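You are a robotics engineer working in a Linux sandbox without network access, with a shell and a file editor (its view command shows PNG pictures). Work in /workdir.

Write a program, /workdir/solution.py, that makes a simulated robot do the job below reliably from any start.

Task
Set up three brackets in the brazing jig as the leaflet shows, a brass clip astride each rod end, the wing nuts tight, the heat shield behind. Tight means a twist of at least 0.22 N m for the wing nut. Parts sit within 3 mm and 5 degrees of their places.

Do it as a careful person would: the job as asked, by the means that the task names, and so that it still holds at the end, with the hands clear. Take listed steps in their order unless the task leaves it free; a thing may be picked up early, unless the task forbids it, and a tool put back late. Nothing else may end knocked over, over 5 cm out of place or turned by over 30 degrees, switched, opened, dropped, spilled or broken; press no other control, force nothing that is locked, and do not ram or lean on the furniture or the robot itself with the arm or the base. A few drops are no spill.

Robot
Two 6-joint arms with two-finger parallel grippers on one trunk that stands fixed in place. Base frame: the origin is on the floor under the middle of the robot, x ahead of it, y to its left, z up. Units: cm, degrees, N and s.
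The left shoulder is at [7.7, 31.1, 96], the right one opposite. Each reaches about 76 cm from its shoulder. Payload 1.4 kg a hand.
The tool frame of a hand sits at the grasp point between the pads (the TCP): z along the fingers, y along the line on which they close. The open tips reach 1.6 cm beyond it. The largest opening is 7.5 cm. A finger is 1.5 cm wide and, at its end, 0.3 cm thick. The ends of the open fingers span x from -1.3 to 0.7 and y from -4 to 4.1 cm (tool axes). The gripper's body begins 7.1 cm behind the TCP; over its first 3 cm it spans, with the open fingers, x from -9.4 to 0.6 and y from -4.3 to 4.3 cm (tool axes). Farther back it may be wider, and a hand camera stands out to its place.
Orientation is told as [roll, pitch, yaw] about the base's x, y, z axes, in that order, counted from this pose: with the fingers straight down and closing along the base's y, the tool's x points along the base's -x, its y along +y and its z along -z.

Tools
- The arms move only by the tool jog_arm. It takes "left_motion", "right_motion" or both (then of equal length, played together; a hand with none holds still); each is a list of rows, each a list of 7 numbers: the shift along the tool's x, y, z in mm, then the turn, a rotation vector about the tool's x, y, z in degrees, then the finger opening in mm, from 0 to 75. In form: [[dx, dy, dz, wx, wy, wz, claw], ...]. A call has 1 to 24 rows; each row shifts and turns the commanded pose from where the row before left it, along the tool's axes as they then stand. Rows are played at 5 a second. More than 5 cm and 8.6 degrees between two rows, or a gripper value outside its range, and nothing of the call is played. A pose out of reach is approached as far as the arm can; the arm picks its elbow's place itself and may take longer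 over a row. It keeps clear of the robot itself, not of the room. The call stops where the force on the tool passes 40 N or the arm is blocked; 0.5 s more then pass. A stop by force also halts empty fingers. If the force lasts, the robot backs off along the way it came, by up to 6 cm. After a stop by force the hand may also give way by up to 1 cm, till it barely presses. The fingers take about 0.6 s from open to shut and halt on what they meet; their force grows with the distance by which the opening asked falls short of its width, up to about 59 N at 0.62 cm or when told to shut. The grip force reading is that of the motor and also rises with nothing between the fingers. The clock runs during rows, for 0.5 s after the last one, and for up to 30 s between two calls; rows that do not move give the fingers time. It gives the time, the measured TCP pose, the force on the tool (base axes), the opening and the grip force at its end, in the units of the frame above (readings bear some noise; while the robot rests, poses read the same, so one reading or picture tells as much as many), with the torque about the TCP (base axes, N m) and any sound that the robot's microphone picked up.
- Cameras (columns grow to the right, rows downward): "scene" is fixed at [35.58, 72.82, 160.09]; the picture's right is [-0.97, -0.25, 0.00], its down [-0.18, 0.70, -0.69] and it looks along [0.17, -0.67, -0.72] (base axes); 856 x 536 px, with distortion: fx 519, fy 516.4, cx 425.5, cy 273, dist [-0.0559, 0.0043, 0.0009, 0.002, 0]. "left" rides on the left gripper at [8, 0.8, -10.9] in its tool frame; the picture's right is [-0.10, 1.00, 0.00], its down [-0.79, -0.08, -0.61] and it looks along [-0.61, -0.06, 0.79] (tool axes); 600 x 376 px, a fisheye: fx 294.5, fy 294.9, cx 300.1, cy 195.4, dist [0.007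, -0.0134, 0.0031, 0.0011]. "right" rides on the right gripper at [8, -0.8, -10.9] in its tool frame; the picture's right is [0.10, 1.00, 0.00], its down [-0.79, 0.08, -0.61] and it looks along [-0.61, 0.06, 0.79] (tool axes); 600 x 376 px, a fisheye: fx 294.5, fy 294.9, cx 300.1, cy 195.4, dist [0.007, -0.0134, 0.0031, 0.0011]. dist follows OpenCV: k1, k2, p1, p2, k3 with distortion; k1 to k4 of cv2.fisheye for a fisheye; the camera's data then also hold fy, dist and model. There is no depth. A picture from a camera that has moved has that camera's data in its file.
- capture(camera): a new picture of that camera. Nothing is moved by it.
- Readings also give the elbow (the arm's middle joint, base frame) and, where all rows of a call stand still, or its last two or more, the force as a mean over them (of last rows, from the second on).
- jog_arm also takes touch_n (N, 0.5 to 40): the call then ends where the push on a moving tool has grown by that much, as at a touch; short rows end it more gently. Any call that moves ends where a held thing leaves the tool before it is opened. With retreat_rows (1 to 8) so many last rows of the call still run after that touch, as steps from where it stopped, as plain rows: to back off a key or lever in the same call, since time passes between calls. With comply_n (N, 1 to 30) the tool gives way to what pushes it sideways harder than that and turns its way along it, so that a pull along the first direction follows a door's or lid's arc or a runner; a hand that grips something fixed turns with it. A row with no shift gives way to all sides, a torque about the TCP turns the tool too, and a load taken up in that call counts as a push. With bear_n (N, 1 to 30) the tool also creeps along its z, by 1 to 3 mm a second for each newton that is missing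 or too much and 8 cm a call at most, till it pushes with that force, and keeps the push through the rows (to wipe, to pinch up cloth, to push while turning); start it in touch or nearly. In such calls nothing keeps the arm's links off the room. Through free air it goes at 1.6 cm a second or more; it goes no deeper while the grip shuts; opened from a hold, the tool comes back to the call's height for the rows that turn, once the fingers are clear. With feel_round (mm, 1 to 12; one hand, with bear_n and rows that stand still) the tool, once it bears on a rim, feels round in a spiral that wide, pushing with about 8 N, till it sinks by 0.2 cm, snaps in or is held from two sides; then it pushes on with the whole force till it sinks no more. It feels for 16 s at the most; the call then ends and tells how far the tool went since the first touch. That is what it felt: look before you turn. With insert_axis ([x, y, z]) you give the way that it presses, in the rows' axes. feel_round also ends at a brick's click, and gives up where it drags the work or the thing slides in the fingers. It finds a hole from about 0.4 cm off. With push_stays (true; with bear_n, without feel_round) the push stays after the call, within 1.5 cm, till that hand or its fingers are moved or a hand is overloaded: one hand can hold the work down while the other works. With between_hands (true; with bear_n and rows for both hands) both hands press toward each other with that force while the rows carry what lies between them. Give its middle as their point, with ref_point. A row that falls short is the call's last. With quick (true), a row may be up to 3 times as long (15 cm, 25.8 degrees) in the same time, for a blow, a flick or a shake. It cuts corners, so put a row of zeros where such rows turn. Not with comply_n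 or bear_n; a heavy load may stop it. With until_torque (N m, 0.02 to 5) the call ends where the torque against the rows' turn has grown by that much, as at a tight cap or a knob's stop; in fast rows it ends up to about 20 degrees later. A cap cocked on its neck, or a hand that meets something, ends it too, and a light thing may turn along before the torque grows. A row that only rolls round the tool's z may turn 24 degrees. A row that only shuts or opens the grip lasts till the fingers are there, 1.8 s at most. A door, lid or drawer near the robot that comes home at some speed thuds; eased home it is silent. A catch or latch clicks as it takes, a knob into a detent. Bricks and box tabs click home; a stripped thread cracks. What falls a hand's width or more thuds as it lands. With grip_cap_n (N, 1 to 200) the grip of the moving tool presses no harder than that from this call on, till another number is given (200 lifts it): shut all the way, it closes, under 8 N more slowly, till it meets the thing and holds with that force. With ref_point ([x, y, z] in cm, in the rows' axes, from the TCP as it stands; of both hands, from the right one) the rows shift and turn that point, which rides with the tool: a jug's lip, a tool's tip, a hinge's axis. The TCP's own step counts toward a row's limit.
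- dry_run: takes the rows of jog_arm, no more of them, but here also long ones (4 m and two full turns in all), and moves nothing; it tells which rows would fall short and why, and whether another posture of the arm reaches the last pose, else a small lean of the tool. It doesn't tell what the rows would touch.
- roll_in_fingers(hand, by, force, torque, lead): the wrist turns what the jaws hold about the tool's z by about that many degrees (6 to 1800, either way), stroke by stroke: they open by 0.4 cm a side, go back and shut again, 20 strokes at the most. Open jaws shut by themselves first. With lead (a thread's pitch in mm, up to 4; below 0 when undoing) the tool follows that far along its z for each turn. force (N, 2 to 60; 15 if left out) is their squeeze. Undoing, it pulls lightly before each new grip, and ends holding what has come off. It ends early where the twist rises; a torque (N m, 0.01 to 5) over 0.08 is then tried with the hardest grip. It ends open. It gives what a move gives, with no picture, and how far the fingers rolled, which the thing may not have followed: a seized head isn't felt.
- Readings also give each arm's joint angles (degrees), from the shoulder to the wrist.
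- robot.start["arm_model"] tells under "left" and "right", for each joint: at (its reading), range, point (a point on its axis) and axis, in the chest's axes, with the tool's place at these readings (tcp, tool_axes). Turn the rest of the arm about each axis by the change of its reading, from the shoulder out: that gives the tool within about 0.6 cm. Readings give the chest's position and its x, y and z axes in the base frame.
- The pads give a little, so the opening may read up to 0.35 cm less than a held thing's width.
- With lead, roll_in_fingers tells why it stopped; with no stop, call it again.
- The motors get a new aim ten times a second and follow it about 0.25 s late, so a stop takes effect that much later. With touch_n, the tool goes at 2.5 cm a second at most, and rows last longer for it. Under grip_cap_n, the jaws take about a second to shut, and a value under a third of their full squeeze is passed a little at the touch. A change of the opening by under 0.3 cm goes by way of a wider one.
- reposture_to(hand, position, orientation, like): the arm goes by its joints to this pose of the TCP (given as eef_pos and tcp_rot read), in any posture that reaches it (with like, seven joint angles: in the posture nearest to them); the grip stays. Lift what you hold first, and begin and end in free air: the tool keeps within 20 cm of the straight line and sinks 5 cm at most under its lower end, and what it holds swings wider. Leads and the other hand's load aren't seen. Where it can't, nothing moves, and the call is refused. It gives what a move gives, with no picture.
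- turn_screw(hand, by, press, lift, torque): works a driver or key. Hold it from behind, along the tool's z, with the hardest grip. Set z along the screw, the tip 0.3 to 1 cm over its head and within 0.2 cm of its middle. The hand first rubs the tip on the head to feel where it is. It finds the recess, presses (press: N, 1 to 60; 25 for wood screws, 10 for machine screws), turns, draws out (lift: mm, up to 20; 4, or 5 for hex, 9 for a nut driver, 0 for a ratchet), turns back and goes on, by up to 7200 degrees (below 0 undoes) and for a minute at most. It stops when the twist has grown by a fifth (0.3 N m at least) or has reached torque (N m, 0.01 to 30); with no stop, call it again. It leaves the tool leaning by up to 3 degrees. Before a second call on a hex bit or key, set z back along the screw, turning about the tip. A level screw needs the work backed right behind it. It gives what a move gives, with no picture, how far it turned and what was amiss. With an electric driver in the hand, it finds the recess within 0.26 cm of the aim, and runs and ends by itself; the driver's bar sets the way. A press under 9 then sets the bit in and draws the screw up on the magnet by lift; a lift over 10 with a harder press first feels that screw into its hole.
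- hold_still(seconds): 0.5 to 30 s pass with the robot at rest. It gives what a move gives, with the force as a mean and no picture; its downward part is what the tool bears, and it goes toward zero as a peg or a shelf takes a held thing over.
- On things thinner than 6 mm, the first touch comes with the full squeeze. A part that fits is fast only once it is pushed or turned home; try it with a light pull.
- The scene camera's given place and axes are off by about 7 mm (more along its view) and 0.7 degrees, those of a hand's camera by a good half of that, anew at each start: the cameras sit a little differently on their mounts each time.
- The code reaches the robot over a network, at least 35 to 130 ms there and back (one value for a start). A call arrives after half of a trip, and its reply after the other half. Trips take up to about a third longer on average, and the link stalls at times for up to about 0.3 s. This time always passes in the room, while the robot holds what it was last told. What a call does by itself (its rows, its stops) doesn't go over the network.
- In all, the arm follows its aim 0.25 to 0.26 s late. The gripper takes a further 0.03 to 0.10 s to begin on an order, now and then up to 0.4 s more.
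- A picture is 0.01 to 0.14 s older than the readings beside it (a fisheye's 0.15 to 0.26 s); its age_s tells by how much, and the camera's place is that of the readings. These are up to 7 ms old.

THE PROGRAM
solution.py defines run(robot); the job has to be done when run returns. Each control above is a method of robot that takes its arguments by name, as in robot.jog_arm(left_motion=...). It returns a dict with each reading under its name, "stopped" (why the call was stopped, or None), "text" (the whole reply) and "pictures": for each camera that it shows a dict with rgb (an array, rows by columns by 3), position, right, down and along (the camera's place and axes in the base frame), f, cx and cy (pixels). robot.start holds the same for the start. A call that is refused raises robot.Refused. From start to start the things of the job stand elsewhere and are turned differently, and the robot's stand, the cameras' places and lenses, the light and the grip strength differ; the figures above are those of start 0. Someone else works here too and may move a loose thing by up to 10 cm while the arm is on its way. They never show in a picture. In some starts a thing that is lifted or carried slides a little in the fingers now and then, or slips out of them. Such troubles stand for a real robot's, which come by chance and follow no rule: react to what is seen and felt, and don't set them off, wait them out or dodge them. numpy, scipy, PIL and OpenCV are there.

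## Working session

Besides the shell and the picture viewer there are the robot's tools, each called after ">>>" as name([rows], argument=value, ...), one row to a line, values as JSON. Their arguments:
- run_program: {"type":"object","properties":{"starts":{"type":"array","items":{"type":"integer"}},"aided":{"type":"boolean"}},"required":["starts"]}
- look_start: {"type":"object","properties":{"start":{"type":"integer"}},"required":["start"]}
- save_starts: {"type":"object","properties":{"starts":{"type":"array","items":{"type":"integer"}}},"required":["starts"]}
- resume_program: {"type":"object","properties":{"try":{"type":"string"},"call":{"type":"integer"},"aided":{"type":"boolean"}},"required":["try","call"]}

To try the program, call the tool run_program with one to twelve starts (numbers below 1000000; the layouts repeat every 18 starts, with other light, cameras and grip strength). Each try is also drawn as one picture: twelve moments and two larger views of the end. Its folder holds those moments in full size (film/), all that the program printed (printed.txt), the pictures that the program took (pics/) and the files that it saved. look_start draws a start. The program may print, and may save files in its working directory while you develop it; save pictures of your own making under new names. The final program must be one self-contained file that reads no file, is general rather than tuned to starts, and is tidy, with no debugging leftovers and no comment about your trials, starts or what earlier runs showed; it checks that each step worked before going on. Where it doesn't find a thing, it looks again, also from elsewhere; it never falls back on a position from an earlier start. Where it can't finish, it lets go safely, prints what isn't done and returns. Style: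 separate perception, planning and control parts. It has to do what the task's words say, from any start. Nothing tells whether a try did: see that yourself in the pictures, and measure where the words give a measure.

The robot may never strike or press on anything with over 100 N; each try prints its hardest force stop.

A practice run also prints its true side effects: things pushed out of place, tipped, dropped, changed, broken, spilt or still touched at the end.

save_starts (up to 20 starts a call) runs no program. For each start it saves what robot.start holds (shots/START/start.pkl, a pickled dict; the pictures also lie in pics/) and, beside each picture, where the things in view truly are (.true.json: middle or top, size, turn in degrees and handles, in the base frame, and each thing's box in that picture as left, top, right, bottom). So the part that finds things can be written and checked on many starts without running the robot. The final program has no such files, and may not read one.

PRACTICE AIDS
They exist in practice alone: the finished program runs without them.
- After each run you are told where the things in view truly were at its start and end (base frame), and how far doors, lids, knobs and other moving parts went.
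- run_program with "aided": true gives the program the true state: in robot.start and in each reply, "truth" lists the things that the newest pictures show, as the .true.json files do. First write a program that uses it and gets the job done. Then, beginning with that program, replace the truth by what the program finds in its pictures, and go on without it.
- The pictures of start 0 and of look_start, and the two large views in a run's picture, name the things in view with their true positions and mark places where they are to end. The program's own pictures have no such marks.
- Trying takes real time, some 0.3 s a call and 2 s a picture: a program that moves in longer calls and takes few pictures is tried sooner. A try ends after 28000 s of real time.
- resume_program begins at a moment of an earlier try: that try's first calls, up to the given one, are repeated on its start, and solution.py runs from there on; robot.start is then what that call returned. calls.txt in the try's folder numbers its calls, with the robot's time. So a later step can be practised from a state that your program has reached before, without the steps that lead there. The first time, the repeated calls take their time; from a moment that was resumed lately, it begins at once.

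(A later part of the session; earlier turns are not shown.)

```bash
cd /workdir; cat src/f_planning.py
```

```text
# =============================================================================
# Planning: where the parts belong, how to hold them and which way to go
# =============================================================================

def seats(kind):
    """The places of a kind of part in the jig's frame, the farthest from its board first."""
    if kind == "shield":
        return [flat_pose(FORK_X, 0, 0)]
    spots = {"sheet": [(-6.19, -0.07, 0.77)], "rod": [(-0.11, 0, 0.98)], "strap": [(0, 0, 1.19)], "nut": [(0, 0, 2.57)],
             "clip": [(-4.98, -2.42, 0.98), (-4.98, 2.42, 0.98)]}[kind]
    stations = STATIONS[::-1] if kind in ("sheet", "clip") else STATIONS
    return [flat_pose(x, station + y, z) for station in stations for x, y, z in spots]


STATION_NAMES = dict(zip(("the left bracket", "the middle bracket", "the right bracket"), STATIONS))


def station_of(seat):
    return min(STATION_NAMES, key=lambda name: abs(STATION_NAMES[name] - seat[1, 3]))


def landing(kind, index):
    """Where a part is put down: a nut on the start of its thread, a strap turned against the drag of its nut."""
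    return seats(kind)[index] @ flat_pose(0, 0, THREAD * (kind == "nut"), 1.5 * (kind == "strap"))


# Two opposite faces of a part: their normal, distance, extent along the part and in height, how far
# above the part's bottom the finger tips may end, and what is lost by choosing them.
Pinch = collections.namedtuple("Pinch", "axis width along heights depths cost")
PINCHES = {
    "sheet": [Pinch(X, 4.82, (-3.1, 4.9), (0, 0.2), (-0.45, 0.02), 0)],
    "rod": [Pinch(Y, 5.44, (-5.8, 3.1), (0.25, 0.35), (-0.35, 0.05), 0)],
    "clip": [Pinch(Y, 1.0, (-0.6, 0.6), (0, 0.7), (0.12,), 0), Pinch(X, 1.2, (-0.5, 0.5), (0, 0.82), (0.12,), 1.0)],
    "strap": [Pinch(Y, 6.38, (-1, 1), (0, 1.38), (0.25,), 0),
              Pinch(X, 2.0, (-3.19, 3.19), (0.39, 1.38), (0.25, 0.6), 0.3)],
    "nut": [Pinch(Y, 1.7, (-0.02, 0.02), (0, 1.03), (0.15,), 0), Pinch(X, 3.82, (-0.19, 0.19), (1.19, 1.76), (0.7,), 1.5)],
}
SPARE = 0.55
Grasp = collections.namedtuple("Grasp", "tool width cost")


def hand_points():
    """Points on a finger, and on the palm and the camera with its stalk."""
    edges = FINGERS[1].samples[0]
    cells = np.round(edges / np.where(edges[:, 2:] > 0.3, 0.28, 0.9)).astype(int)
    back = np.linspace([(-0.79, 0.06, 1.6), (-0.79, 0.3, 1.6)], [(-9.4, 0.06, -7.1), (-9.4, 3.0, -7.1)], 9)[1:]
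    finger = np.r_[FINGERS[1].pieces[0][3], edges[np.unique(cells, axis=0, return_index=True)[1]], *back]
    palm = np.r_[box(np.linspace(-9.4, 0.9, 6), np.linspace(-4.6, 4.6, 5), (-6.8,)), box((-9.4, 0.9), (-6, 0, 6), (-10, -14))]
    camera = np.array([8.6, 0.0, -11.7]) + grid((1, 1, 1), 1) * (1.1, 1.9, 1.1) @ rot(Y, 38)
    return finger, np.r_[palm, camera, box((2, 4, 6), (0,), (-11.5,)), box((-7.5, -1.3), (-3.2, 3.2), (-17, -20))]


FINGER_POINTS, BODY_POINTS = hand_points()


def finger_points(openings):
    """Points on both fingers for one opening or many."""
    points = FINGER_POINTS + np.asarray(openings)[..., None, None] / 2 * Y
    return np.concatenate([points, points * (1, -1, 1)], -2)


def carry_all(tools, points):
    return points @ tools[:, :3, :3].transpose(0, 2, 1) + tools[:, None, :3, 3]


def grasps_of(kind, up=Z):
    """Ways to hold a part that lies with the given direction of its own frame up."""
    shape, found = SHAPES[kind], []
    for pinch, sign in itertools.product(PINCHES[kind], (1, -1)):
        if abs(pinch.axis @ up) > 0.3:
            continue
        upward = unit(up - pinch.axis * (pinch.axis @ up))
        axes = np.array([np.cross(sign * pinch.axis, upward), sign * pinch.axis, upward]).T
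        spans = box(np.linspace(*pinch.along, 2 + round(np.ptp(pinch.along) / 0.08)), (0,), np.linspace(*pinch.heights, 9))
        face = (spans[:, :1] * (X + Y - pinch.axis) + spans[:, 2:] * Z) @ axes
        bottom, middle = (shape.corners @ upward).min(), shape.middle @ axes[:, 0]
        ahead = np.arange(face[:, 0].min() - 0.6, face[:, 0].max() + 0.6, 0.1)
        for tilt, depth in itertools.product(range(-20, 56, 5), pinch.depths):
            pad = PAD @ leaning(0, tilt).T
            lowest = pad[pad[:, 2].argmin()]
            places = box(ahead, (0,), (bottom + depth,)) - lowest
            cover = np.clip(pad_inset((face - places[:, None]) @ leaning(0, tilt)) / 0.25, 0, 1) + 1e-9
            centre = cover @ face / cover.sum(1)[:, None]
            width = np.sqrt((cover * ((face - centre[:, None]) ** 2).sum(2)).sum(1) / cover.sum(1))
            firm = np.minimum(width, 0.45) * cover.max(1) + 1e-6
            costs = pinch.cost + (0.15 + 0.07 * np.abs(centre[:, 0] - middle)) / firm + 0.3 * ((tilt - 25) / 30) ** 2
            bins = np.round((centre[:, 0] - middle) / 1.2)
            for index in (np.where(bins == which, costs, np.inf).argmin() for which in np.unique(bins)):
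                if costs[index] < 8:
                    found.append(Grasp(pose(axes @ places[index], axes @ leaning(0, tilt)), pinch.width, costs[index]))
    return found


def opening_for(width):
    return np.minimum(np.asarray(width) + 2 * SPARE, 7.5)


def tool_costs(hand, terrain, tools, widths, openings, margin=1.2):
    """How awkward each tool pose is for an arm that comes from above; infinite where it cannot be."""
    room = hand.readings_for(tools)[1]
    costs = np.full(len(tools), np.inf)
    near = np.flatnonzero((room > 2) & (tools[:, 2, 2] < -0.5))
    for rows in np.array_split(near, 1 + len(near) // 2000):
        above = tools[rows].copy()
        above[:, 2, 3] += 2.5
        spare = np.minimum(room[rows], hand.readings_for(above)[1] + 2)
        body = carry_all(tools[rows], BODY_POINTS)
        clear = (body[..., 2] - terrain.at(body, margin)).min(1)
        good = (spare > 2) & (clear > margin / 3) & (body[..., 0].min(1) > NEAREST)
        rows, spare, clear = rows[good], spare[good], clear[good]
        fingers = carry_all(tools[rows], np.concatenate([finger_points(widths[rows]), finger_points(openings[rows])], 1))
        tight, loose = ((fingers[..., 2] - terrain.at(fingers, gap)).min(1) for gap in (0.1, 0.4))
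        costs[rows] = np.where(tight < 0, np.inf, 2.0 * (loose < 0) + 4.0 * np.maximum(1 - spare / 14, 0) ** 2
                               + np.maximum(1.4 - clear, 0))
    return costs


def slants(kind):
    """Turns (about the upright, then about the hand's way ahead) by which a hand may be off square at a part."""
    skews, rolls = {"sheet": ((10, 20, 30), ()), "strap": ((10, 20, 30, 40), (8, 15, 22, 29))}.get(kind, ((), ()))
    return list(itertools.product([0, *skews, *-np.array(skews)], [0, *rolls, *-np.array(rolls)]))


def slanted(tools, skew, roll):
    """Tool poses after such a turn about their finger tips."""
    rolls = Rotation.from_rotvec(roll * unit(np.cross(tools[:, :3, 1], Z)), degrees=True).as_matrix()
    out = tools.copy()
    out[:, :3, :3] = rot(Z, skew) @ rolls @ tools[:, :3, :3]
    out[:, :3, 3] += (tools - out)[:, :3, :3] @ PAD[0]
    return out


def is_rolled(thing, tool):
    """Whether one finger is lower than the other beside a part that lies level."""
    return abs(tool[2, 1]) > 0.17 and np.abs(thing.pose[2, :3]).max() > 0.995 and thing.kind == "strap"


def lies_behind(world, thing):
    """Whether a part lies on the table beyond the jig and the boards, where the hand has little room."""
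    return thing.centre[0] > world.jig.pose[0, 3] + 10 and carry(thing.pose, thing.shape.corners)[:, 2].min() < TABLE + 0.4


Leg = collections.namedtuple("Leg", "side grasp tool opening goal cost")


class Carrier:
    """Finds how to bring a part to its seat, if need be by way of other spots and the other arm."""

    LEG_COST = 6.0
    FIRST_TWIST = 80

    def __init__(self, world, thing):
        self.world, self.thing = world, thing
        self.terrain = world.terrain(without=[thing])

    def rests(self):
        """Poses in which the part can be put down meanwhile, upright, the way it lies, or half way between."""
        world, thing, kind = self.world, self.thing, self.thing.kind
        if kind in ("sheet", "rod"):
            taken = [other.seat for other in world.all(kind)]
            return [world.jig.pose @ seat for index, seat in enumerate(seats(kind)) if index not in taken]
        spots = [carry(world.jig.pose, box((-1.5, 1.5), (-5.75, 5.75, -15.3, 15.3), (0,)))]
        spots += [carry(board.pose, box((-9, -5, -1, 3), (-8, 0, 8), (0,))) for board in world.all("sheet board", "rod board")]
        lying = max(attitudes_of(kind), key=lambda attitude: attitude[2] @ thing.pose[2, :3])
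        found = []
        sideways = [attitude for attitude in attitudes_of(kind) if 45 < tilt_of(attitude) < 135 < tilt_of(lying)]
        for attitude in [UPRIGHT, *sideways] + [lying] * bool(tilt_of(lying) > 45):
            corners = thing.shape.corners @ attitude.T
            low, high = corners.min(0), corners.max(0)
            footprint = box(*np.linspace(low - 0.5, high + 0.5, 9).T[:2], (0,))
            for spot, yaw in itertools.product(np.concatenate(spots), range(0, 360, 20)):
                ground = flat_pose(*spot, yaw)
                if np.abs(self.terrain.at(carry(ground, footprint), 0.3) - spot[2]).max() < 0.15:
                    found.append(ground @ pose(-low[2] * Z, attitude))
        return found

    def costs(self, hand, goals, rests, grasps):
        """For each pose of the part and each grasp, the cost of the hand being there; a nut must also be twisted."""
        tools = np.array(goals + rests)[:, None] @ np.array([grasp.tool for grasp in grasps])
        widths = np.tile([grasp.width for grasp in grasps], len(tools))
        costs = tool_costs(hand, self.terrain, tools.reshape(-1, 4, 4), widths, opening_for(widths)).reshape(len(tools), -1)
        if self.thing.kind == "nut":
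            turns = [np.roll(costs[:len(goals)], step, 0) for step in range(self.FIRST_TWIST // 10 + 1)]
            costs[:len(goals)] = np.max(turns, 0)
        return costs

    def picks(self, grasps):
        """Slant by slant, the tool poses in which the part can be taken as it lies, with their openings and costs.

        A rolled hand has its lower finger on the table, and needs both finger tips well beside the part.
        """
        thing = self.thing
        square, widths = thing.pose @ np.array([grasp.tool for grasp in grasps]), np.array([grasp.width for grasp in grasps])
        bottom = carry(thing.pose, thing.shape.corners)[:, 2].min()
        for skew, roll in slants(thing.kind):
            tools, slope = slanted(square, skew, roll), abs(math.tan(math.radians(skew)))
            spans = widths * math.hypot(1, slope) + (2.0 if thing.kind == "strap" else 1.0) * slope
            good = (np.abs(square[:, 2, 1]) < 0.3) & (spans < 7.2)
            if roll:
                tools[:, 2, 3] += bottom + 0.15 - carry_all(tools, finger_points(opening_for(spans)))[..., 2].min(1)
                tips = carry_all(inverse(thing.pose) @ tools, PAD[0] + np.array([Y, -Y]))
                good &= np.abs(tips[..., 1]).max(1) < 3.0
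            cost = np.full(len(tools), (skew != 0) + (skew / 15) ** 2 + (roll != 0) + (roll / 13) ** 2)
            for failed in self.world.failed_picks:
                cost += 2.0 * (np.abs(tools - failed)[:, :3] < (0.2, 0.2, 0.2, 0.8)).all((1, 2))
            yield tools, widths, opening_for(spans), np.where(good, cost, np.inf)

    def pick_costs(self, hand, grasps):
        """For each grasp the least cost of taking the part, with the tool's pose and opening for that."""
        options, margin = [], 0.5 if lies_behind(self.world, self.thing) else 1.2
        for tools, widths, openings, costs in self.picks(grasps):
            options.append((costs + tool_costs(hand, self.terrain, tools, widths, openings, margin), tools, openings))
            if self.thing.kind == "strap" and options[0][0].min() < 1:
                break
        costs, tools, openings = (np.array(column) for column in zip(*options))
        best = costs.argmin(0), np.arange(len(grasps))
        return costs[best], tools[best], openings[best]

    def plan(self, seat, relays):
        """The first leg of the cheapest way to a seat, or None. A part that is held stays in that grasp."""
        thing, hands = self.thing, self.world.hands
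        grasps = grasps_of(thing.kind)
        if tilt_of(thing.pose) > 15:
            grasps = grasps + grasps_of(thing.kind, thing.pose[2, :3])
        goals, rests = like_poses(thing.kind, seat), self.rests() if relays else []
        poses, to_go = goals + rests, np.r_[np.zeros(len(goals)), np.full(len(rests), np.inf)]
        own = np.array([grasp.cost for grasp in grasps]) + self.LEG_COST
        there = np.array([self.costs(hand, goals, rests, grasps) for hand in hands.values()])
        for _ in range(2):
            onward = (there + to_go[:, None]).min(1) + own
            to_go = np.minimum(to_go, (there + onward[:, None]).min((0, 2)))
        legs = []
        for (side, hand), costs in zip(hands.items(), there):
            if thing.parent is hand.tool:
                grasp = Grasp(inverse(thing.local), hand.opening, 0.0)
                totals = self.costs(hand, goals, rests, [grasp])[:, 0] + to_go + self.LEG_COST
                legs.append(Leg(side, grasp, hand.tool.pose, hand.opening, poses[totals.argmin()], totals.min()))
            elif not self.world.is_held(thing):
                picks, tools, openings = self.pick_costs(hand, grasps)
                totals = costs + to_go[:, None] + own + picks
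                goal, grasp = np.unravel_index(totals.argmin(), totals.shape)
                legs.append(Leg(side, grasps[grasp], tools[grasp], openings[grasp], poses[goal], totals.min()))
        best = min(legs, key=lambda leg: leg.cost)
        return best if np.isfinite(best.cost) else None

    def straight(self, seat):
        """The leg that goes straight to a seat, unless that is awkward."""
        leg = self.plan(seat, False)
        return leg if leg is not None and leg.cost < 2 * self.LEG_COST else None

    def best(self, seat):
        """The first leg of a good way to a seat."""
        return self.straight(seat) or self.plan(seat, True)


def next_leg(world, kind, seat):
    """The loose part that best goes to a seat, with its first leg; None if there is no way for any.

    What lies on the jig goes first, and what is in doubt or has failed goes last.
    """
    def rank(thing):
        return thing.centre[2] < JIG_TOP, thing.failures // 2, thing.merit < 0.58

    for _, group in itertools.groupby(sorted(world.loose(kind), key=rank), rank):
        carriers = [Carrier(world, thing) for thing in group]
        for relays in (False, True):
            legs = [(carrier.thing, carrier.best(seat) if relays else carrier.straight(seat)) for carrier in carriers]
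            legs = [(thing, leg) for thing, leg in legs if leg is not None]
            if legs:
                return min(legs, key=lambda pair: pair[1].cost + pair[0].centre[0] * (0.4 if kind == "sheet" else 0.02))
    return None


def is_awkward(world, thing, leg):
    """Whether a leg takes a part from behind the jig with the hand askew or at the end of its reach."""
    askew = angle_between(leg.tool, thing.pose @ leg.grasp.tool) > 12
    return lies_behind(world, thing) and (askew or world.hands[leg.side].readings_for(leg.tool)[1] < 5)


Tow = collections.namedtuple("Tow", "side tool shift")


def plan_tow(world, strap):
    """How the tips of the shut fingers, set in a strap's hole, can draw it out from behind the jig; or None."""
    terrain, outline = world.terrain([strap]), carry(strap.pose, strap.shape.samples[0])
    side = "left" if strap.centre[1] > world.jig.centre[1] else "right"
    hand, sign, steps = world.hands[side], 1 if side == "left" else -1, np.arange(0, 10.1, 1.25)
    hole = np.r_[strap.centre[:2], outline[:, 2].max()]
    square = np.array([pose(turn=leaning(-sign * azimuth, tilt))
                       for azimuth in range(-30, 91, 4) for tilt in range(28, 63, 2)])
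    rolls = np.arange(-45, 46, 5)
    tools = np.concatenate([slanted(square, 0, roll) for roll in rolls])
    tools[:, :3, 3] = hole - tools[:, :3, :3] @ PAD[0]
    shut, found = np.zeros(len(tools)), []
    costs = np.repeat(np.abs(rolls) / 30, len(square)) + np.minimum(tool_costs(hand, terrain, tools, shut, shut, 0.7),
                                                                    tool_costs(hand, terrain, tools, shut, shut, 0.1) + 2)
    for index, heading in itertools.product(np.argsort(costs)[:20], range(90, 181, 15)):
        shifts = steps[:, None] * (rot(Z, sign * heading) @ X)
        way = np.array([shifted(tools[index], shift) for shift in shifts])
        free = np.isfinite(tool_costs(hand, terrain, way, 0 * steps, 0 * steps, 0.1))
        free[1:] &= (terrain.at(outline + shifts[1:, None], 0.3) < TABLE + 0.1).all(1)
        count = np.r_[free, False].argmin()
        if count > 2:
            cost = costs[index] - 0.5 * steps[count - 1] + abs(heading - 135) / 45
            found.append((cost, Tow(side, tools[index], shifts[count - 1])))
    return min(found, key=lambda pair: pair[0])[1] if found and abs(strap.pose[2, 2]) > 0.95 else None


Sweep = collections.namedtuple("Sweep", "side tilt first last")
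NUT_OPENING = 6.0


def nut_grip(foot, azimuth, tilt):
    """The tool's pose when it holds a nut by the hub; foot is the middle of the nut's underside."""
    axes, slope = leaning(azimuth, tilt), math.tan(math.radians(tilt))
    return pose(foot + 0.45 * Z - min(0.25 * (1 / slope - slope), 0.6) * rot(Z, azimuth) @ X - axes @ PAD[0], axes)


def best_sweep(world, nut, foot):
    """The arm, its tilt and the azimuths between which it can turn a nut clockwise farthest."""
    terrain, azimuths, found = world.terrain([nut]), np.arange(150, -151, -5), []
    for (side, hand), tilt in itertools.product(world.hands.items(), range(15, 60, 5)):
        tools = np.array([nut_grip(foot, azimuth, tilt) for azimuth in azimuths])
        costs = tool_costs(hand, terrain, tools, np.full(len(tools), 1.7), np.full(len(tools), NUT_OPENING))
        room = np.minimum(hand.readings_for(tools)[1], 20) * np.isfinite(costs)
        for first, count in itertools.product(range(len(tools)), range(13, 30)):
            least = room[first:first + count].min()
            if first + count <= len(tools) and least > 3:
                merit = 2.5 * count - 30 * (count < 22) - tilt / 2 + least
                found.append((merit, Sweep(side, tilt, azimuths[first], azimuths[first + count - 1])))
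    return max(found)[1] if found else None


SQUARE_REACH = 55.5


def board_shift(world, board, ahead):
    """How far to draw a board for a square grip on what lies some way ahead of its middle.

    The middle stays well on the table.
    """
    nearest = max(SQUARE_REACH - ahead, world.jig.pose[0, 3] + TABLE_EDGE + 4.5)
    return min(nearest - board.pose[0, 3], 0.0) * X


Handle = collections.namedtuple("Handle", "tool opening width")


def handles(kind, drawing):
    """Ways to slide a board, in its own frame: by pinching a rib of some width, or by pushing on a long one."""
    if kind == "sheet board":
        for x, y, azimuth, tilt in itertools.product(PEDESTALS, (3.6, 5.0, 6.5), (90, -90), range(-10, 40, 10)):
            pad = PAD @ leaning(azimuth, tilt).T
            yield Handle(pose((x, y, 0.2) - pad[pad[:, 2].argmin()], leaning(azimuth, tilt)), 5.0, 2.48)
    else:
        for y, tilt in itertools.product((0, -2, 2), range(5, 46 if drawing else 36, 5)):
            angle = math.radians(tilt)
            x = 3.4 + 0.85 * math.tan(angle) if drawing else 1.57 - 1.37 * math.cos(angle)
            yield Handle(pose((x, y, 0.12) - leaning(0, tilt) @ PAD[0], leaning(0, tilt)), 7.0, None)


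def best_handle(world, hand, board, shift):
    """A free place at which a hand can slide a board by a shift; None if there is none."""
    terrain, found = world.terrain(), []
    for handle in handles(board.kind, shift[0] < 0):
        tools = np.array([shifted(board.pose @ handle.tool, share * shift) for share in (0, 0.5, 1)])
        narrowest = handle.width + 0.9 if handle.width else handle.opening
        cost = tool_costs(hand, terrain, tools[:1], np.array([narrowest]), np.array([handle.opening]))[0]
        room, body = hand.readings_for(tools)[1].min(), carry_all(tools, BODY_POINTS)
        if np.isfinite(cost) and room > 4 and (body[..., 2] - terrain.at(body, 1.2)).min() > 0.4:
            x, y, _ = handle.tool[:3, 3]
            found.append((cost + (180 - tilt_of(handle.tool)) / 15 + abs(y) / 3 - min(room, 20) / 5 - x / 10, handle))
    return min(found, key=lambda pair: pair[0])[1] if found else None


SHIELD_TOP = 7.6
SHIELD_END = 11.5
# By its lean, where the middle of the shield's underside comes to rest in the forks: ahead of its seat and above it.
FORK_RESTS = np.array([(0, 0, 0), (5, 0.09, 0.05), (10, 0.1, 1.08), (20, 0.13, 1.61), (30, 0.19, 1.84), (45, 0.48, 2.09)])


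def shield_grip(along, slant, side):
    """The tool's pose in the shield's frame when it holds the top edge."""
    axes = rot(X, slant) @ leaning(90 * side, 0)
    pad = PAD @ axes.T
    return pose((0, along, SHIELD_TOP - 1.8) - pad[pad[:, 2].argmin()] * (0, 1, 1), axes)


def leaned(where, lean, height=0.0):
    """A pose with its top turned toward the robot, about a point at some height of its own."""
    return turned(where, rot(where[:3, 1], -lean), carry(where, height * Z))


def in_forks(lean):
    """The shield's pose on the jig when it has been let down into the forks at a lean."""
    ahead, height = (np.interp(lean, FORK_RESTS[:, 0], column) for column in FORK_RESTS.T[1:])
    return leaned(flat_pose(FORK_X + ahead, 0, height), lean)


def one_end_in_forks(lean, end):
    """As in_forks, but only one end is down, and the other is still above the wall of its fork."""
    level = in_forks(lean)
    lift = fork_entry(lean) - 0.24
    return turned(level, rot(X, -end * math.degrees(lift / (2 * SHIELD_END))), carry(level, end * SHIELD_END * Y))


def fork_entry(lean):
    """How far above its rest in the forks the shield first meets them."""
    return 2.74 - carry(in_forks(lean), SHAPES["shield"].corners)[:, 2].min()


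def cocked(end):
    """The shield's pose on the jig when it stands in the forks with one end on top of the wall."""
    return turned(flat_pose(FORK_X, 0.3 * end, 0), rot(X, 4.9 * end), np.array([FORK_X, (0.3 - SHIELD_END) * end, 0]))


def end_push(world, shield, end):
    """An arm and the pose in which its shut fingers touch an end face of the shield; None if there is none."""
    terrain, points, found = world.terrain([shield]), finger_points(0.0), []
    spot, outward = carry(shield.pose, (0, end * SHIELD_END, 2.0)), end * world.jig.pose[:3, 1]
    for (side, hand), azimuth, tilt in itertools.product(world.hands.items(), range(-60, 61, 10), range(10, 65, 5)):
        tool = pose(spot - leaning(azimuth, tilt) @ PAD[:2].mean(0), leaning(azimuth, tilt))
        local = carry(inverse(shield.pose) @ tool, points)
        beside = local[np.abs(local[:, 0]) < 0.7]
        lap = (SHIELD_END - end * beside[:, 1]).max()
        tools = np.array([shifted(tool, (lap + way) * outward) for way in (-0.8, 0.8)])
        cost = tool_costs(hand, terrain, tools, np.zeros(2), np.zeros(2)).max()
        found.append((cost + 4 * lap + tilt / 50, side, shifted(tool, lap * outward)))
    cost, side, tool = min(found, key=lambda row: row[0])
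    return (side, tool) if np.isfinite(cost) else None


def near_tip(tool, opening):
    """The corner of the near finger's tip that touches a shield in front of it."""
    tips = carry(tool, PAD[:2] - math.copysign(opening / 2, tool[0, 1]) * Y)
    return tips[tips[:, 0].argmax()]


def righting_tool(grip, lean, opening):
    """The tool's pose on the jig when the tip of the near finger has pushed the shield upright."""
    tool = pose((0, grip[1, 3], 0), rot(Y, -lean) @ grip[:3, :3])
    return shifted(tool, (np.array([FORK_X - 0.45, 0, 6.0]) - near_tip(tool, opening)) * (1, 0, 1))


ShieldPlan = collections.namedtuple("ShieldPlan", "side grip first_lean lean last_lean")
RIGHTING_OPENING = 3.3


def plan_shield(world, shield, room):
    """A grip on the shield, and the leans with which the hand can take it, set it in the forks and right it."""
    jig, terrain, found = world.jig.pose, world.terrain([shield]), []

    def least_lean(hand, leans, tool_at, rise_at=lambda lean: 2.0):
        tools = np.array([[tool_at(lean), shifted(tool_at(lean), rise_at(lean) * Z)] for lean in leans])
        body = carry_all(tools[:, 0], BODY_POINTS)
        good = (hand.readings_for(tools)[1].min(1) > room) & ((body[..., 2] - terrain.at(body, 1.2)).min(1) > 0.4)
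        return leans[good.argmax()] if good.any() else np.inf

    grips = itertools.product((0, 4, -4, 8, -8), range(-30, 31, 15), (1, -1))
    for (side, hand), (along, slant, flip) in itertools.product(world.hands.items(), grips):
        grip = shield_grip(along, slant, flip)
        first = least_lean(hand, range(0, 9, 2), lambda lean: leaned(shield.pose, lean, SHIELD_TOP - 1) @ grip)
        lean = least_lean(hand, [0, 2, 4, *range(12, 49, 2)], lambda lean: jig @ in_forks(lean) @ grip,
                          lambda lean: 1.5 * fork_entry(lean) + 0.7)
        last = least_lean(hand, range(min(lean, 48), 61, 2),
                          lambda lean: jig @ righting_tool(grip, lean, RIGHTING_OPENING))
        cost = lean + 15 * (lean > 4) + last / 2 + 4 * max(first - 4, first / 4) + 1.2 * abs(along) + abs(slant) / 10
        found.append((cost, ShieldPlan(side, grip, first, lean, last)))
    cost, plan = min(found, key=lambda pair: pair[0])
    return plan if np.isfinite(cost) else None


def viewpoint(hand, terrain, target, near, turn=0.0, level=0.0):
    """A tool pose, not lower than a level, from which the camera sees a spot steeply and from about some way off."""
    mount, offset = hand.camera.local, target - hand.base.pose[:3, 3]
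    tools, costs = [], []
    for swing, tilt, off in itertools.product((0, -20, 20, -40, 40), range(-10, 55, 5), (10, 20)):
        axes = leaning(math.degrees(math.atan2(offset[1], offset[0])) + swing, tilt)
        ray = axes @ mount[:3, :3] @ rot(X, off) @ Z
        for way in near + np.arange(0, 25, 2.0):
            tools.append(pose(target - way * ray - axes @ mount[:3, 3], axes))
            costs.append(way / near / math.sqrt(max(-ray[2], 0.1)) + abs(swing - turn) / 60 - off / 50)
    tools = np.array(tools)
    points = carry_all(tools, np.r_[finger_points(7.5), BODY_POINTS])
    clear = (points[..., 2] - np.maximum(terrain.at(points, 2.5) + 2.5, level)).min(1) > 0
    good = clear & (hand.readings_for(tools)[1] > 5) & (points[..., 0].min(1) > NEAREST + 3)
    rays = (tools @ mount)[:, :3, 3] - target
    sight = target + unit(rays)[:, None] * np.arange(3.5, 14, 0.7)[:, None]
    hidden = (sight[..., 2] < terrain.at(sight, 0.8)).any(1) & (target[2] < JIG_TOP - 4)
    return tools[np.where(good, costs + 1.5 * hidden, np.inf).argmin()] if good.any() else None


def above(hand, tool, height):
    """A tool pose some way above another, drawn in as far as keeps the elbow bent: a straight arm sways."""
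    inward = unit((hand.base.pose[:3, 3] - tool[:3, 3]) * (1, 1, 0))
    tools = [shifted(tool, height * (Z + draw * inward)) for draw in np.arange(0, 1.6, 0.25)]
    return next((tool for tool in tools if hand.readings_for(tool)[0][2] > 35), tools[-1])


def raised(hand, joints, level):
    """Joint angles that hold the tool straight above its place at a height, or drawn in if that is too far."""
    tool = hand.tool_at(joints)
    rise = level - tool[2, 3]
    inward = unit((hand.base.pose[:3, 3] - tool[:3, 3]) * (1, 1, 0))
    for draw in (0, 0.15, 0.3, 0.5, 0.8) if rise > 0 else ():
        found, room = hand.readings_for(shifted(tool, rise * (Z + draw * inward)))
        if room > 0:
            return found
    return joints - (0, max(rise, 0) * 1.3, 0, 0, 0, 0)


def route(hand, terrain, start, goal, points):
    """Two poses of the arm between which it can swing from above one place to above another."""
    heights = [hand.tool_at(joints)[2, 3] for joints in (start, goal)]
    for level in np.arange(min(heights), 125, 2.5):
        first, last = (raised(hand, joints, level) for joints in (start, goal))
        count = 2 + round(np.abs(last - first).max() / 3)
        swept = carry_all(np.array([hand.tool_at(joints) for joints in np.linspace(first, last, count)]), points)
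        if (swept[..., 2] - terrain.at(swept, 2.5)).min() > 2.0:
            break
    return first, last
```

```bash
cd /workdir; cat src/g_control.py; cat src/b_models.py
```

```text
# =============================================================================
# Control: moving an arm by its joints, and looking
# =============================================================================

class Trouble(Exception):
    """A step did not work, and the arm is free to try again."""


class OutOfReach(Trouble):
    """The arm cannot bring what it holds to its goal."""


class Arm:
    """Drives one arm. Its aim is kept as joint angles, since friction makes each joint trail on its own.

    A joint rests short of its aim by its lag, so the aim is led in the sense in which the joint is to move.
    """

    LAG = np.array([0.06, 0.25, 0.12, 0.68, 0.58, 0.65])
    STIFFNESS = np.array([80.0, 80.0, 80.0, 10.0, 10.0, 10.0])
    PARKED = np.array([15.0, -25.0, 100.0, 75.0, 0.0, 0.0])
    FAST, BRISK, SLOW, GENTLE = 1.0, 0.5, 0.2, 0.07

    def __init__(self, robot, world, side):
        self.robot, self.world, self.side = robot, world, side
        self.hand = world.hands[side]
        self.aim, self.claw, self.reply, self.stop = None, 7.5, None, ""
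        self.lead = np.zeros(6)
        self.parked = False

    @property
    def readings(self):
        return self.hand.joints.readings

    @property
    def tool(self):
        return self.hand.tool.pose

    @property
    def held(self):
        return next((thing for thing in self.world.things if thing.parent is self.hand.tool), None)

    @property
    def load(self):
        return WEIGHTS[self.held.kind] if self.held else 0.0

    def give(self, joints, point, force):
        """How far the aim has to lie beyond some joint angles for a point of the tool frame to exert a force."""
        twists = joint_twists(joints)
        levers = np.degrees(twists[:3]) + np.cross(twists[3:].T, carry(tool_pose(joints), point)).T
        return np.degrees(force @ levers / 100 / self.STIFFNESS)

    def bearing(self, joints, force):
        """As give, for a force upward on the held part or else at the finger tips."""
        held = self.held
        return self.give(joints, carry(held.local, held.shape.middle) if held else PAD[0], force * Z)

    def call(self, name, **arguments):
        try:
            self.reply = getattr(self.robot, name)(**arguments)
        except self.robot.Refused as refusal:
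            raise Trouble(f"the {self.side} arm refused a move: {refusal}")
        self.stop = self.reply["stopped"] or ""
        for hand in self.world.hands.values():
            hand.take(self.reply)

    def check_grip(self):
        held = self.held
        if held and (self.hand.opening < self.claw + 0.08 or "left the tool" in self.stop):
            self.world.lose(held)
            raise Trouble(f"a {held.kind} slipped out of the fingers")

    def reposture(self, joints):
        """Go straight to some joint angles; this also tells what the aim is."""
        tool = tool_pose(joints)
        angles = Rotation.from_matrix(tool[:3, :3] @ DOWN.T).as_euler("xyz", degrees=True)
        self.call("reposture_to", hand=self.side, position=(tool[:3, 3] + SHOULDERS[self.side]).tolist(),
                  orientation=angles.tolist())
        self.aim = np.array(joints, float)

    def recover(self):
        """After a stop the aim is no longer known; set it anew where the arm is."""
        stop, self.aim = self.stop, np.clip(self.readings, JOINT_LIMITS[0] + 1, JOINT_LIMITS[1] - 1)
        note("recover", stop[:60])
        with contextlib.suppress(Trouble):
            self.reposture(self.aim + self.bearing(self.aim, self.load))
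        self.stop = stop

    def play(self, aims, claw=None, **options):
        """Play one row for each aim, or more if it is far. Tells whether all were played."""
        self.claw = self.claw if claw is None else float(np.clip(claw, 0, 7.5))
        self.parked = False
        aims = np.clip(aims, JOINT_LIMITS[0] + 1, JOINT_LIMITS[1] - 1)
        tools, longest = [tool_pose(self.aim)], 2.9 if options.get("quick") else 0.97
        for a, b in zip([self.aim, *aims], aims):
            pace = max(distance(tool_pose(a), tool_pose(b)) / 5.0, angle_between(tool_pose(a), tool_pose(b)) / 8.6)
            count = math.ceil(1.3 * pace / longest) if pace > longest else 1
            tools += [tool_pose(aim) for aim in np.linspace(a, b, count + 1)[1:]]
        rows = [[*(pose_step(inverse(a) @ b) * (10, 10, 10, 1, 1, 1)).tolist(), 10 * self.claw]
                for a, b in zip(tools, tools[1:])]
        for first in range(0, len(rows), 24):
            self.call("jog_arm", **{self.side + "_motion": rows[first:first + 24]}, **options)
            played = not self.stop and "short by" not in self.reply["text"]
            if not played:
                break
        self.aim = aims[-1]
        if not played:
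            self.recover()
        self.check_grip()
        return played

    def glide(self, legs, claw=None):
        """Pass through (readings, speed) legs, easing in and out."""
        aims, last = [self.aim], self.readings
        for goal, speed in legs:
            share = np.clip((goal - last) / 1.0, -1, 1)
            self.lead = share * self.LAG + (1 - np.abs(share)) * self.lead
            tools = [tool_pose(last + (goal - last) * share) for share in np.linspace(0, 1, 7)]
            pace = max(max(distance(a, b) / 4.2, angle_between(a, b) / 7.4) for a, b in zip(tools, tools[1:]))
            count = max(1, math.ceil(6 * pace / speed))
            way = [last + (goal - last) * k / count for k in range(len(aims) > 1, count + 1)]
            aims += [joints + self.lead + self.bearing(joints, self.load) for joints in way]
            last = goal
        ease = 4 if max(speed for _, speed in legs) > self.SLOW else 2
        aims = np.array([aims[0]] * (ease - 1) + aims + [aims[-1]] * (ease - 1))
        return self.play([aims[k:k + ease].mean(0) for k in range(1, len(aims) - ease + 1)], claw)

    def line(self, start, tool, speed):
        """Legs that take the tool straight from where some readings have it to a pose."""
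        first = self.hand.tool_at(start)
        count = math.ceil(max(distance(first, tool) / 4.0, 1))
        return [(self.hand.readings_for(between(first, tool, (k + 1) / count))[0], speed) for k in range(count)]

    def reach(self, tool, speed=SLOW, claw=None):
        return self.glide(self.line(self.readings, tool, speed), claw)

    def rise(self, height, claw=None):
        return self.reach(self.hand.tool_at(raised(self.hand, self.readings, self.tool[2, 3] + height)), claw=claw)

    def swing(self, tools, claw=None, press=0.0, **options):
        """Set the fingers, then pass through tool poses, one in each row, pressing down with some force."""
        way = [self.readings] + [self.hand.readings_for(tool)[0] for tool in tools]
        aims = [b + np.clip(b - a, -1, 1) * self.LAG + self.bearing(b, -press) for a, b in zip(way, way[1:])]
        return self.play([self.aim] * (claw is not None) + aims, claw, **options)

    def bear_on(self, where, pushes):
        """Bring the held part slowly to a pose at which some of its points exert forces."""
        held = self.held
        joints = self.hand.readings_for(where @ inverse(held.local))[0]
        aim = joints + self.bearing(joints, self.load)
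        aim += sum(self.give(joints, carry(held.local, point), force) for point, force in pushes)
        return self.play([*np.linspace(self.aim, aim, 9)[1:], aim, aim])

    def creep(self, shift):
        """Move the aim by a small step, whatever the tool touches."""
        first, count = self.hand.tool_at(self.aim), 1 + math.ceil(np.linalg.norm(shift) / 0.4)
        return self.play([self.hand.readings_for(shifted(first, shift * (k + 1) / count))[0] for k in range(count)])

    def relax(self):
        """Stop pressing."""
        return self.play([self.readings.copy()])

    def sink(self, miss, entry, tolerance, press=0.8):
        """Go down in steps till miss(), the way that is left to a goal, has no depth; tell how far the aim has run ahead.

        It goes on below the height entry over the goal only when it is in line to within a tolerance.
        Where it is held up it presses by the joints, since a lower aim alone would also push outward.
        """
        pressed, blocked = 0.0, False
        for step in range(16):
            way = miss()
            height, aside = -way[2], np.linalg.norm(way[:2])
            room = height - entry
            if height < 0.06 or pressed > press + (0.0 if blocked else 0.8):
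                break
            if blocked:
                drop = 0.3
            elif room < -0.25:
                drop = min(height + 0.03, 0.7)
            elif aside < tolerance + 0.015 * step and room < 0.6:
                drop = min(height, max(room, 0) + 0.45)
            else:
                drop = np.clip(room - 0.25, 0.0, 0.8)
            if blocked:
                played = self.play([self.aim + self.bearing(self.readings, -0.5)] * 2)
            else:
                played = self.creep(np.r_[0.6 * way[:2], -drop])
            if not played:
                break
            sunk = height + miss()[2]
            pressed += drop - sunk
            blocked = drop > 0.25 and sunk < 0.45 * drop and height - sunk < entry + 0.3
            note("sink", -miss(), pressed)
        return pressed

    def drag(self, shift, press=0.0):
        """Move what the fingers hold, or press on, along the table with as much force as that takes."""
        start, length, ahead = self.tool, np.linalg.norm(shift), unit(shift)
        gone, step, pull = 0.0, 1.0, 0.3 if press else 1.5
        for _ in range(25):
            goal = min(gone + step, length)
            joints = self.hand.readings_for(shifted(start, goal * ahead))[0]
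            aim = joints + self.give(joints, PAD[0], pull * ahead - press * Z)
            if not self.play(list(np.linspace(self.aim, aim, 5)[1:])):
                break
            before, gone = gone, (self.tool - start)[:3, 3] @ ahead
            step, pull = np.clip(1.0 + gone - before, 1.0, 3.0), pull + 1.1 * (goal - gone)
            note("drag", gone, pull, (self.tool - start)[:3, 3])
            if gone > length - 0.4 or pull > 15:
                break
        self.relax()

    def travel(self, tool, claw=None):
        """Rise, swing over everything and come down to a pose."""
        hand, goal, held = self.hand, self.hand.readings_for(tool)[0], self.held
        points = np.r_[finger_points(hand.opening), finger_points(claw or hand.opening), BODY_POINTS]
        if held:
            points = np.r_[points, carry(held.local, held.shape.samples[0][::5])]
        for _ in range(2):
            if np.abs(self.aim - self.readings).max() > 3.0:
                note("resync", self.aim - self.readings)
                self.reposture(self.readings + self.bearing(self.readings, 0.5))
            first, last = route(hand, self.world.terrain(), self.readings, goal, points)
            legs = self.line(self.readings, hand.tool_at(first), self.BRISK) + [(last, self.FAST)]
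            if self.glide(legs + self.line(last, tool, self.BRISK), claw):
                if distance(self.tool, tool) > 2.5:
                    note("resync", pose_step(inverse(tool) @ self.tool))
                    self.reposture(goal)
                return
            self.rise(5.0)
        raise Trouble(f"the {self.side} arm is blocked")

    def park(self):
        """Go up and back, out of the other arm's way."""
        joints = self.PARKED * (1 if self.side == "left" else -1, 1, 1, 1, 1, 1)
        if not self.parked:
            if self.aim is not None:
                self.travel(self.hand.tool_at(joints))
            self.reposture(joints)
        self.parked = True

    def set_claw(self, claw):
        return self.play([self.aim] * 2, claw)

    def view(self):
        """Come to rest and take a picture."""
        for _ in range(5):
            before = self.tool
            self.call("hold_still", seconds=0.5)
            if self.stop:
                self.recover()
            if distance(before, self.tool) < 0.25:
                break
        self.check_grip()
        return View(self.robot.capture(camera=self.side)["pictures"][self.side], self.hand)


# =============================================================================
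# Models: the things of the job, the hand and the arm
# =============================================================================

TABLE = 74.0
BOARD = 74.9
JIG_TOP = 81.2
STATIONS = (11.5, 0.0, -11.5)
STUD_TOP = 3.7
FORK_X = 9.0
NEAREST = 17.0
TABLE_EDGE = -20.5
IN_HOLDERS = flat_pose(13.0, 0, 0)
PEDESTALS = (-11.45, -3.45, 4.6)
THREAD = 0.65
STRAP_OVER = pose((0, 0, 1.77), rot(Y, 180))


def ring(x, y, radius, z):
    return np.c_[arc(x, y, radius, count=17), np.full(17, z)]


def tube(a, b, radius):
    side = unit(np.cross(b - a, Z))
    section = arc(0, 0, radius, count=17)[:-1] @ np.array([side, Z])
    return np.r_[a + section, b + section]


def jig_shape():
    shape = Shape(0.3)
    shape.add(box((-10.78, 10.78), (-16.97, 16.97), (-0.8, 0)), keep=lambda a, b: min(a[2], b[2]) > -0.1)
    shape.add(box((-11.1, 11.1), (-17.5, 17.5), (TABLE - JIG_TOP, -0.8)), edges=False)
    shape.add(box((-10.5, 10.5), (-20.0, 20.0), (TABLE - JIG_TOP, TABLE - JIG_TOP + 0.6)), edges=False)
    for y in STATIONS:
        shape.add(box((-7.97, -4.4), (y - 2.97, y + 4.17), (0, 0.76)))
        shape.add(box((-1.55, 6.4), (y - 2.57, y + 2.57), (0, 0.98)))
        shape.add([(u, v, z) for radius, z in ((2.02, 0.98), (2.02, 1.35), (1.88, 1.51))
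                   for u, v in (*arc(3.02, y, radius, -90, 90, 13), (-1.55, y + radius), (-1.55, y - radius))], crease=60)
        shape.add(lathe(0, y, [(0.36, 1.51), (0.36, STUD_TOP - 0.08), (0.28, STUD_TOP)]), crease=80)
        for u, v, low, high in ((-7.38, 3.4, 0.76, 1.62), (-7.38, -0.8, 0.76, 1.62), (6.11, 0, 0.98, 2.1)):
            shape.add(lathe(u, y + v, [(0.27, low), (0.27, low + 0.58), (0.06, high)]), crease=80)
    for side in (1, -1):
        for face in (1, -1):
            shape.add([(FORK_X + face * x, side * y, z) for y in (9.42, 11.61)
                       for x, z in ((0.69, 0), (1.0, 0), (0.69, 2.1), (1.02, 2.74))], shade=-1, crease=170)
        shape.add(box((FORK_X - 1, FORK_X + 1), (side * 11.61, side * 11.84), (0, 1.93)), shade=-1, crease=170)
    return shape


def sheet_shape():
    shape = Shape().add(prism([(2.41, 4.9), (-2.41, 4.9), (-2.41, -3.16), (2.41, -4.93)], 0, 0.2), crease=170)
    return shape.mark(ring(-1.19, 3.47, 0.34, 0.2), Z).mark(ring(-1.19, -0.74, 0.34, 0.2), Z)


def rod_shape():
    shape = Shape()
    bend = np.c_[arc(3.13, 0, 2.42, -90, 90, 11), np.full(11, 0.3)]
    for end in bend[[0, -1]]:
        shape.add(tube(end - 8.95 * X, end, 0.3), keep=lambda a, b: min(a[0], b[0]) < 0, crease=170)
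    for a, b in zip(bend, bend[1:]):
        shape.add(tube(a, b, 0.3), keep=lambda p, q: np.linalg.norm(p - q) > 0.3, crease=170)
    return shape


def clip_shape():
    shape = Shape(0.1, brass=True)
    for side in (1, -1):
        shape.add(box((-0.6, 0.6), (side * 0.36, side * 0.5), (0, 0.68)), shade=1, crease=170)
    top = [(x, side * y, z) for x in (-0.6, 0.6) for side in (1, -1) for y, z in ((0.5, 0.68), (0.465, 0.78), (0.38, 0.82))]
    return shape.add(top, shade=1, crease=170)


def strap_shape():
    shape = Shape(0.2).add(box((-1, 1), (-3.19, 3.19), (0.39, 1.38)),
                           keep=lambda a, b: max(a[2], b[2]) > 1 or abs(a[1] - b[1]) > 1)
    for side in (1, -1):
        shape.add(box((-1, 1), (side * 2.82, side * 3.19), (0, 0.39)), keep=lambda a, b: min(a[2], b[2]) < 0.1)
    return shape.mark(ring(0, 0, 0.46, 1.38), Z).mark(ring(0, 0, 0.46, 0.39), -Z)


def nut_shape():
    shape = Shape(0.15).add(lathe(0, 0, [(0.85, 0), (0.85, 1.03)])).mark(ring(0, 0, 0.34, 1.03), Z)
    wing = ((0.75, 0.1), (1.91, 1.19), (1.91, 1.76), (1.73, 2.04), (1.1, 2.04), (0.57, 1.03))
    for side in (1, -1):
        shape.add([(side * x, y, z) for y in (-0.19, 0.19) for x, z in wing], crease=170)
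    return shape


def board_shape(blocks, plain=()):
    shape = Shape(0.5).add(box((-16, 16), (-12, 12), (-0.8, 0)))
    for index, (xs, ys, height) in enumerate([*blocks, *plain]):
        shape.add(box(xs, ys, (0, height)), edges=index < len(blocks))
    return shape


def finger_shape(side):
    """One finger, with its pad in the plane y = 0 of the tool frame."""
    tip = box((-0.79, 0.58), (0.06 * side, 0.3 * side), (1.6,))
    knee, root = ([(far, 0.06 * side, z), (near, 0.06 * side, z), (near, thick * side, z), (far / 2, thick * side * 0.55, z)]
                  for far, near, thick, z in ((-2.7, 0.67, 0.77, -1.29), (-4.54, 0.7, 2.0, -4.3)))
    shape = Shape(0.2)
    for points in (np.r_[tip, knee], np.r_[knee, root]):
        shape.add(points, shade=-1, keep=lambda a, b: abs(a[2] - b[2]) > 0.01 or a[2] > 1, crease=170)
    return shape.add(np.r_[root, box((-7.5, 0.8), (0, 3.0 * side), (-7.1,))], edges=False)


SHAPES = {
    "jig": jig_shape(), "sheet": sheet_shape(), "rod": rod_shape(), "clip": clip_shape(),
    "strap": strap_shape(), "nut": nut_shape(),
    "shield": Shape(0.4).add(box((-0.6, 0.6), (-11.5, 11.5), (0, 7.6))),
    "sheet board": board_shape([((13 + face * 0.65, 13 + face * 1.68), (y - 1.12, y + 1.12), 1.83)
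                                for face in (1, -1) for y in (8, -8)],
                               [((x - 1.24, x + 1.24), (2.2, 8.9), 0.9) for x in PEDESTALS]),
    "rod board": board_shape([((x - 0.48, x + 0.48), (-11.4, 11.4), 1.0) for x in (11.15, 2.5)]),
}
# Per part: how many, the period of its turn about the upright, and the ways in which it can lie.
UPRIGHT = np.eye(3)
KINDS = {
    "sheet": (3, 360, [UPRIGHT, rot(X, 180)]),
    "rod": (3, 360, [UPRIGHT]),
    "clip": (6, 180, [UPRIGHT, rot(X, 90), rot(Y, 90), rot(X, 180)]),
    "strap": (3, 180, [UPRIGHT, rot(Y, 90), rot(Y, 180)]),
    "nut": (3, 180, [UPRIGHT, rot(X, 180), rot(X, 110)]),
    "shield": (1, 180, [UPRIGHT, rot(Y, 90)]),
}
WEIGHTS = {"sheet": 0.4, "rod": 0.3, "clip": 0.0, "strap": 0.45, "nut": 0.1, "shield": 1.2}
# How far a part can shift and turn on its seat.
PLAY = {"sheet": ((0.05, 0.05, 0.02), (0.2, 0.2, 1.2)), "rod": ((0.08, 0.08, 0.02), (0.2, 0.2, 1.0)),
        "clip": ((0.3, 0.04, 0.02), (1.0, 1.0, 2.5)), "strap": ((0.06, 0.06, 0.03), (0.3, 0.3, 3.0)),
        "nut": ((0.04, 0.04, 0.15), (1.0, 1.0, 8.0)), "shield": ((0.06, 0.08, 0.02), (0.1, 1.5, 0.3))}
FINGERS = {side: finger_shape(side) for side in (1, -1)}
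PAD = np.array([(0.58, 0, 1.6), (-0.79, 0, 1.6), (-4.54, 0, -4.3), (0.7, 0, -4.3)])
PALM = Shape().add(box((-9.4, 0.9), (-4.6, 4.6), (-16.0, -6.6)), edges=False)


def pad_inset(points):
    """How far points of the tool frame lie inside the outline of the pads."""
    sides = unit(np.cross(Y, np.roll(PAD, -1, 0) - PAD))
    sides *= np.sign(((PAD.mean(0) - PAD) * sides).sum(1))[:, None]
    return (points @ sides.T - (PAD * sides).sum(1)).min(-1)


def hand_bodies(tool, opening):
    return [(FINGERS[side], tool @ pose((0, side * opening / 2, 0))) for side in (1, -1)] + [(PALM, tool)]


DOWN = np.diag([-1.0, 1.0, -1.0])
SHOULDERS = {"left": np.array([6.0, 30.0, 96.0]), "right": np.array([6.0, -30.0, 96.0])}
UPPER_ARM, FOREARM, ELBOW_BEND = 26.4, math.hypot(24.5, 6.0), math.degrees(math.atan2(6.0, 24.5))
WRIST_LINK, TOOL_OFFSET = 7.4, np.array([4.4, 0.0, 16.63])
JOINT_LIMITS = np.array([[-100, -40, 14, -88, -84, -118], [100, 100, 165, 88, 84, 118]])


def leaning(azimuth, tilt):
    """The tool's axes when its fingers lean from straight down toward an azimuth."""
    return rot(Z, azimuth) @ rot(Y, -tilt) @ DOWN


def links(joints):
    """The frames of shoulder, elbow, the two wrist joints and tool, seen from the arm's foot."""
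    frames = [pose(turn=rot(Z, joints[0])) @ pose((2, 0, 0), rot(Y, joints[1]))]
    frames.append(frames[-1] @ pose((0, 0, UPPER_ARM), rot(Y, joints[2])))
    frames.append(frames[-1] @ pose((-6.0, 0, 24.5), rot(Y, joints[3])))
    frames.append(frames[-1] @ pose((0, 0, WRIST_LINK), rot(X, -joints[4]) @ rot(Z, joints[5])))
    return frames + [frames[-1] @ pose(TOOL_OFFSET)]


def tool_pose(joints):
    return links(joints)[-1]


def joint_twists(joints):
    """For each joint a column: the step, seen from the arm's foot, by which one degree moves the tool."""
    shoulder, elbow, wrist, flange, _ = links(joints)
    points = np.array([np.zeros(3)] + [frame[:3, 3] for frame in (shoulder, elbow, wrist, flange, flange)])
    axes = np.array([Z, shoulder[:3, 1], elbow[:3, 1], wrist[:3, 1], -wrist[:3, 0], flange[:3, 2]])
    return np.c_[np.radians(np.cross(points, axes)), axes].T


def solve_joints(tools):
    """Joint angles for one tool pose or many, and how far the arm is from being stretched out."""
    turn = tools[..., :3, :3]
    wrist = tools[..., :3, 3] - turn @ TOOL_OFFSET
    swing = np.arctan2(wrist[..., 1], wrist[..., 0])
    c, s = np.cos(swing)[..., None], np.sin(swing)[..., None]
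    out, across, up = c * turn[..., 0, :] + s * turn[..., 1, :], c * turn[..., 1, :] - s * turn[..., 0, :], turn[..., 2, :]
    pitch = np.arctan2(out[..., 2], up[..., 2]) % math.tau
    radius = np.hypot(wrist[..., 0], wrist[..., 1]) - 2 - WRIST_LINK * np.sin(pitch)
    height = wrist[..., 2] - WRIST_LINK * np.cos(pitch)
    reach = np.hypot(radius, height)
    elbow = np.arccos(np.clip((reach ** 2 - UPPER_ARM ** 2 - FOREARM ** 2) / (2 * UPPER_ARM * FOREARM), -1, 1))
    lift = np.arctan2(radius, height) - np.arctan2(FOREARM * np.sin(elbow), UPPER_ARM + FOREARM * np.cos(elbow))
    elbow = elbow + math.radians(ELBOW_BEND)
    joints = [swing, lift, elbow, pitch - lift - elbow, np.arcsin(np.clip(across[..., 2], -1, 1)),
              np.arctan2(across[..., 0], across[..., 1])]
    return np.degrees(np.stack(joints, -1)), UPPER_ARM + FOREARM - reach


def room_to_limits(joints, slack, beyond=0.0):
    """Degrees to the nearest limit of a joint, below zero past it; 1 cm short of the stretched arm counts as 4."""
    return np.minimum(np.minimum(joints - JOINT_LIMITS[0], JOINT_LIMITS[1] - joints).min(-1) + beyond, 6 * slack - 2)
```

```bash
cd /workdir; ls runs | tail -15; cat notes.py; python3 notes.py 043_228 '^(nut|stroke|saved|trouble|twist)' 2>&1 | head -150
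```

```text
040_start4
041_start4
042_start4
043_start216
043_start217
043_start219
043_start220
043_start222
043_start223
043_start226
043_start228
043_start229
043_start230
043_start231
043_start233
from dev import *
import re
d,L,N=runlog(sys.argv[1]);pat=sys.argv[2] if len(sys.argv)>2 else '.';lo,hi=(map(int,sys.argv[3:5])) if len(sys.argv)>4 else (0,1e9)
def f(x):
    if isinstance(x,np.ndarray): return '['+' '.join('%.2f'%v for v in x.ravel())+']'
    return '%.2f'%x if isinstance(x,(float,np.floating)) else str(x)
rows=[(i,' '.join(map(f,a))) for i,a in N]+[(i,'STOP '+str(l[2]['stopped'])) for i,l in enumerate(L) if l[2].get('stopped')]
for i,s in sorted(rows,key=lambda r:r[0]):
    if re.search(pat,s) and lo<=i<=hi: print(i,re.sub(r'(?<![0-9])0\.','.',s).replace('-.00','0').replace(' .00',' 0'),end=' | ')
print()
Traceback (most recent call last):
  File "/workdir/notes.py", line 3, in <module>
    d,L,N=runlog(sys.argv[1]);pat=sys.argv[2] if len(sys.argv)>2 else '.';lo,hi=(map(int,sys.argv[3:5])) if len(sys.argv)>4 else (0,1e9)
          ~~~~~~^^^^^^^^^^^^^
  File "/workdir/dev.py", line 24, in runlog
    d=glob.glob('/workdir/runs/'+run+'*')[0];L,N=pickle.load(open(d+'/log.pkl','rb'));return d,L,N
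      ~~~~~~~~~~~~~~~~~~~~~~~~~~~~~~~~~~~^^^
IndexError: list index out of range
```

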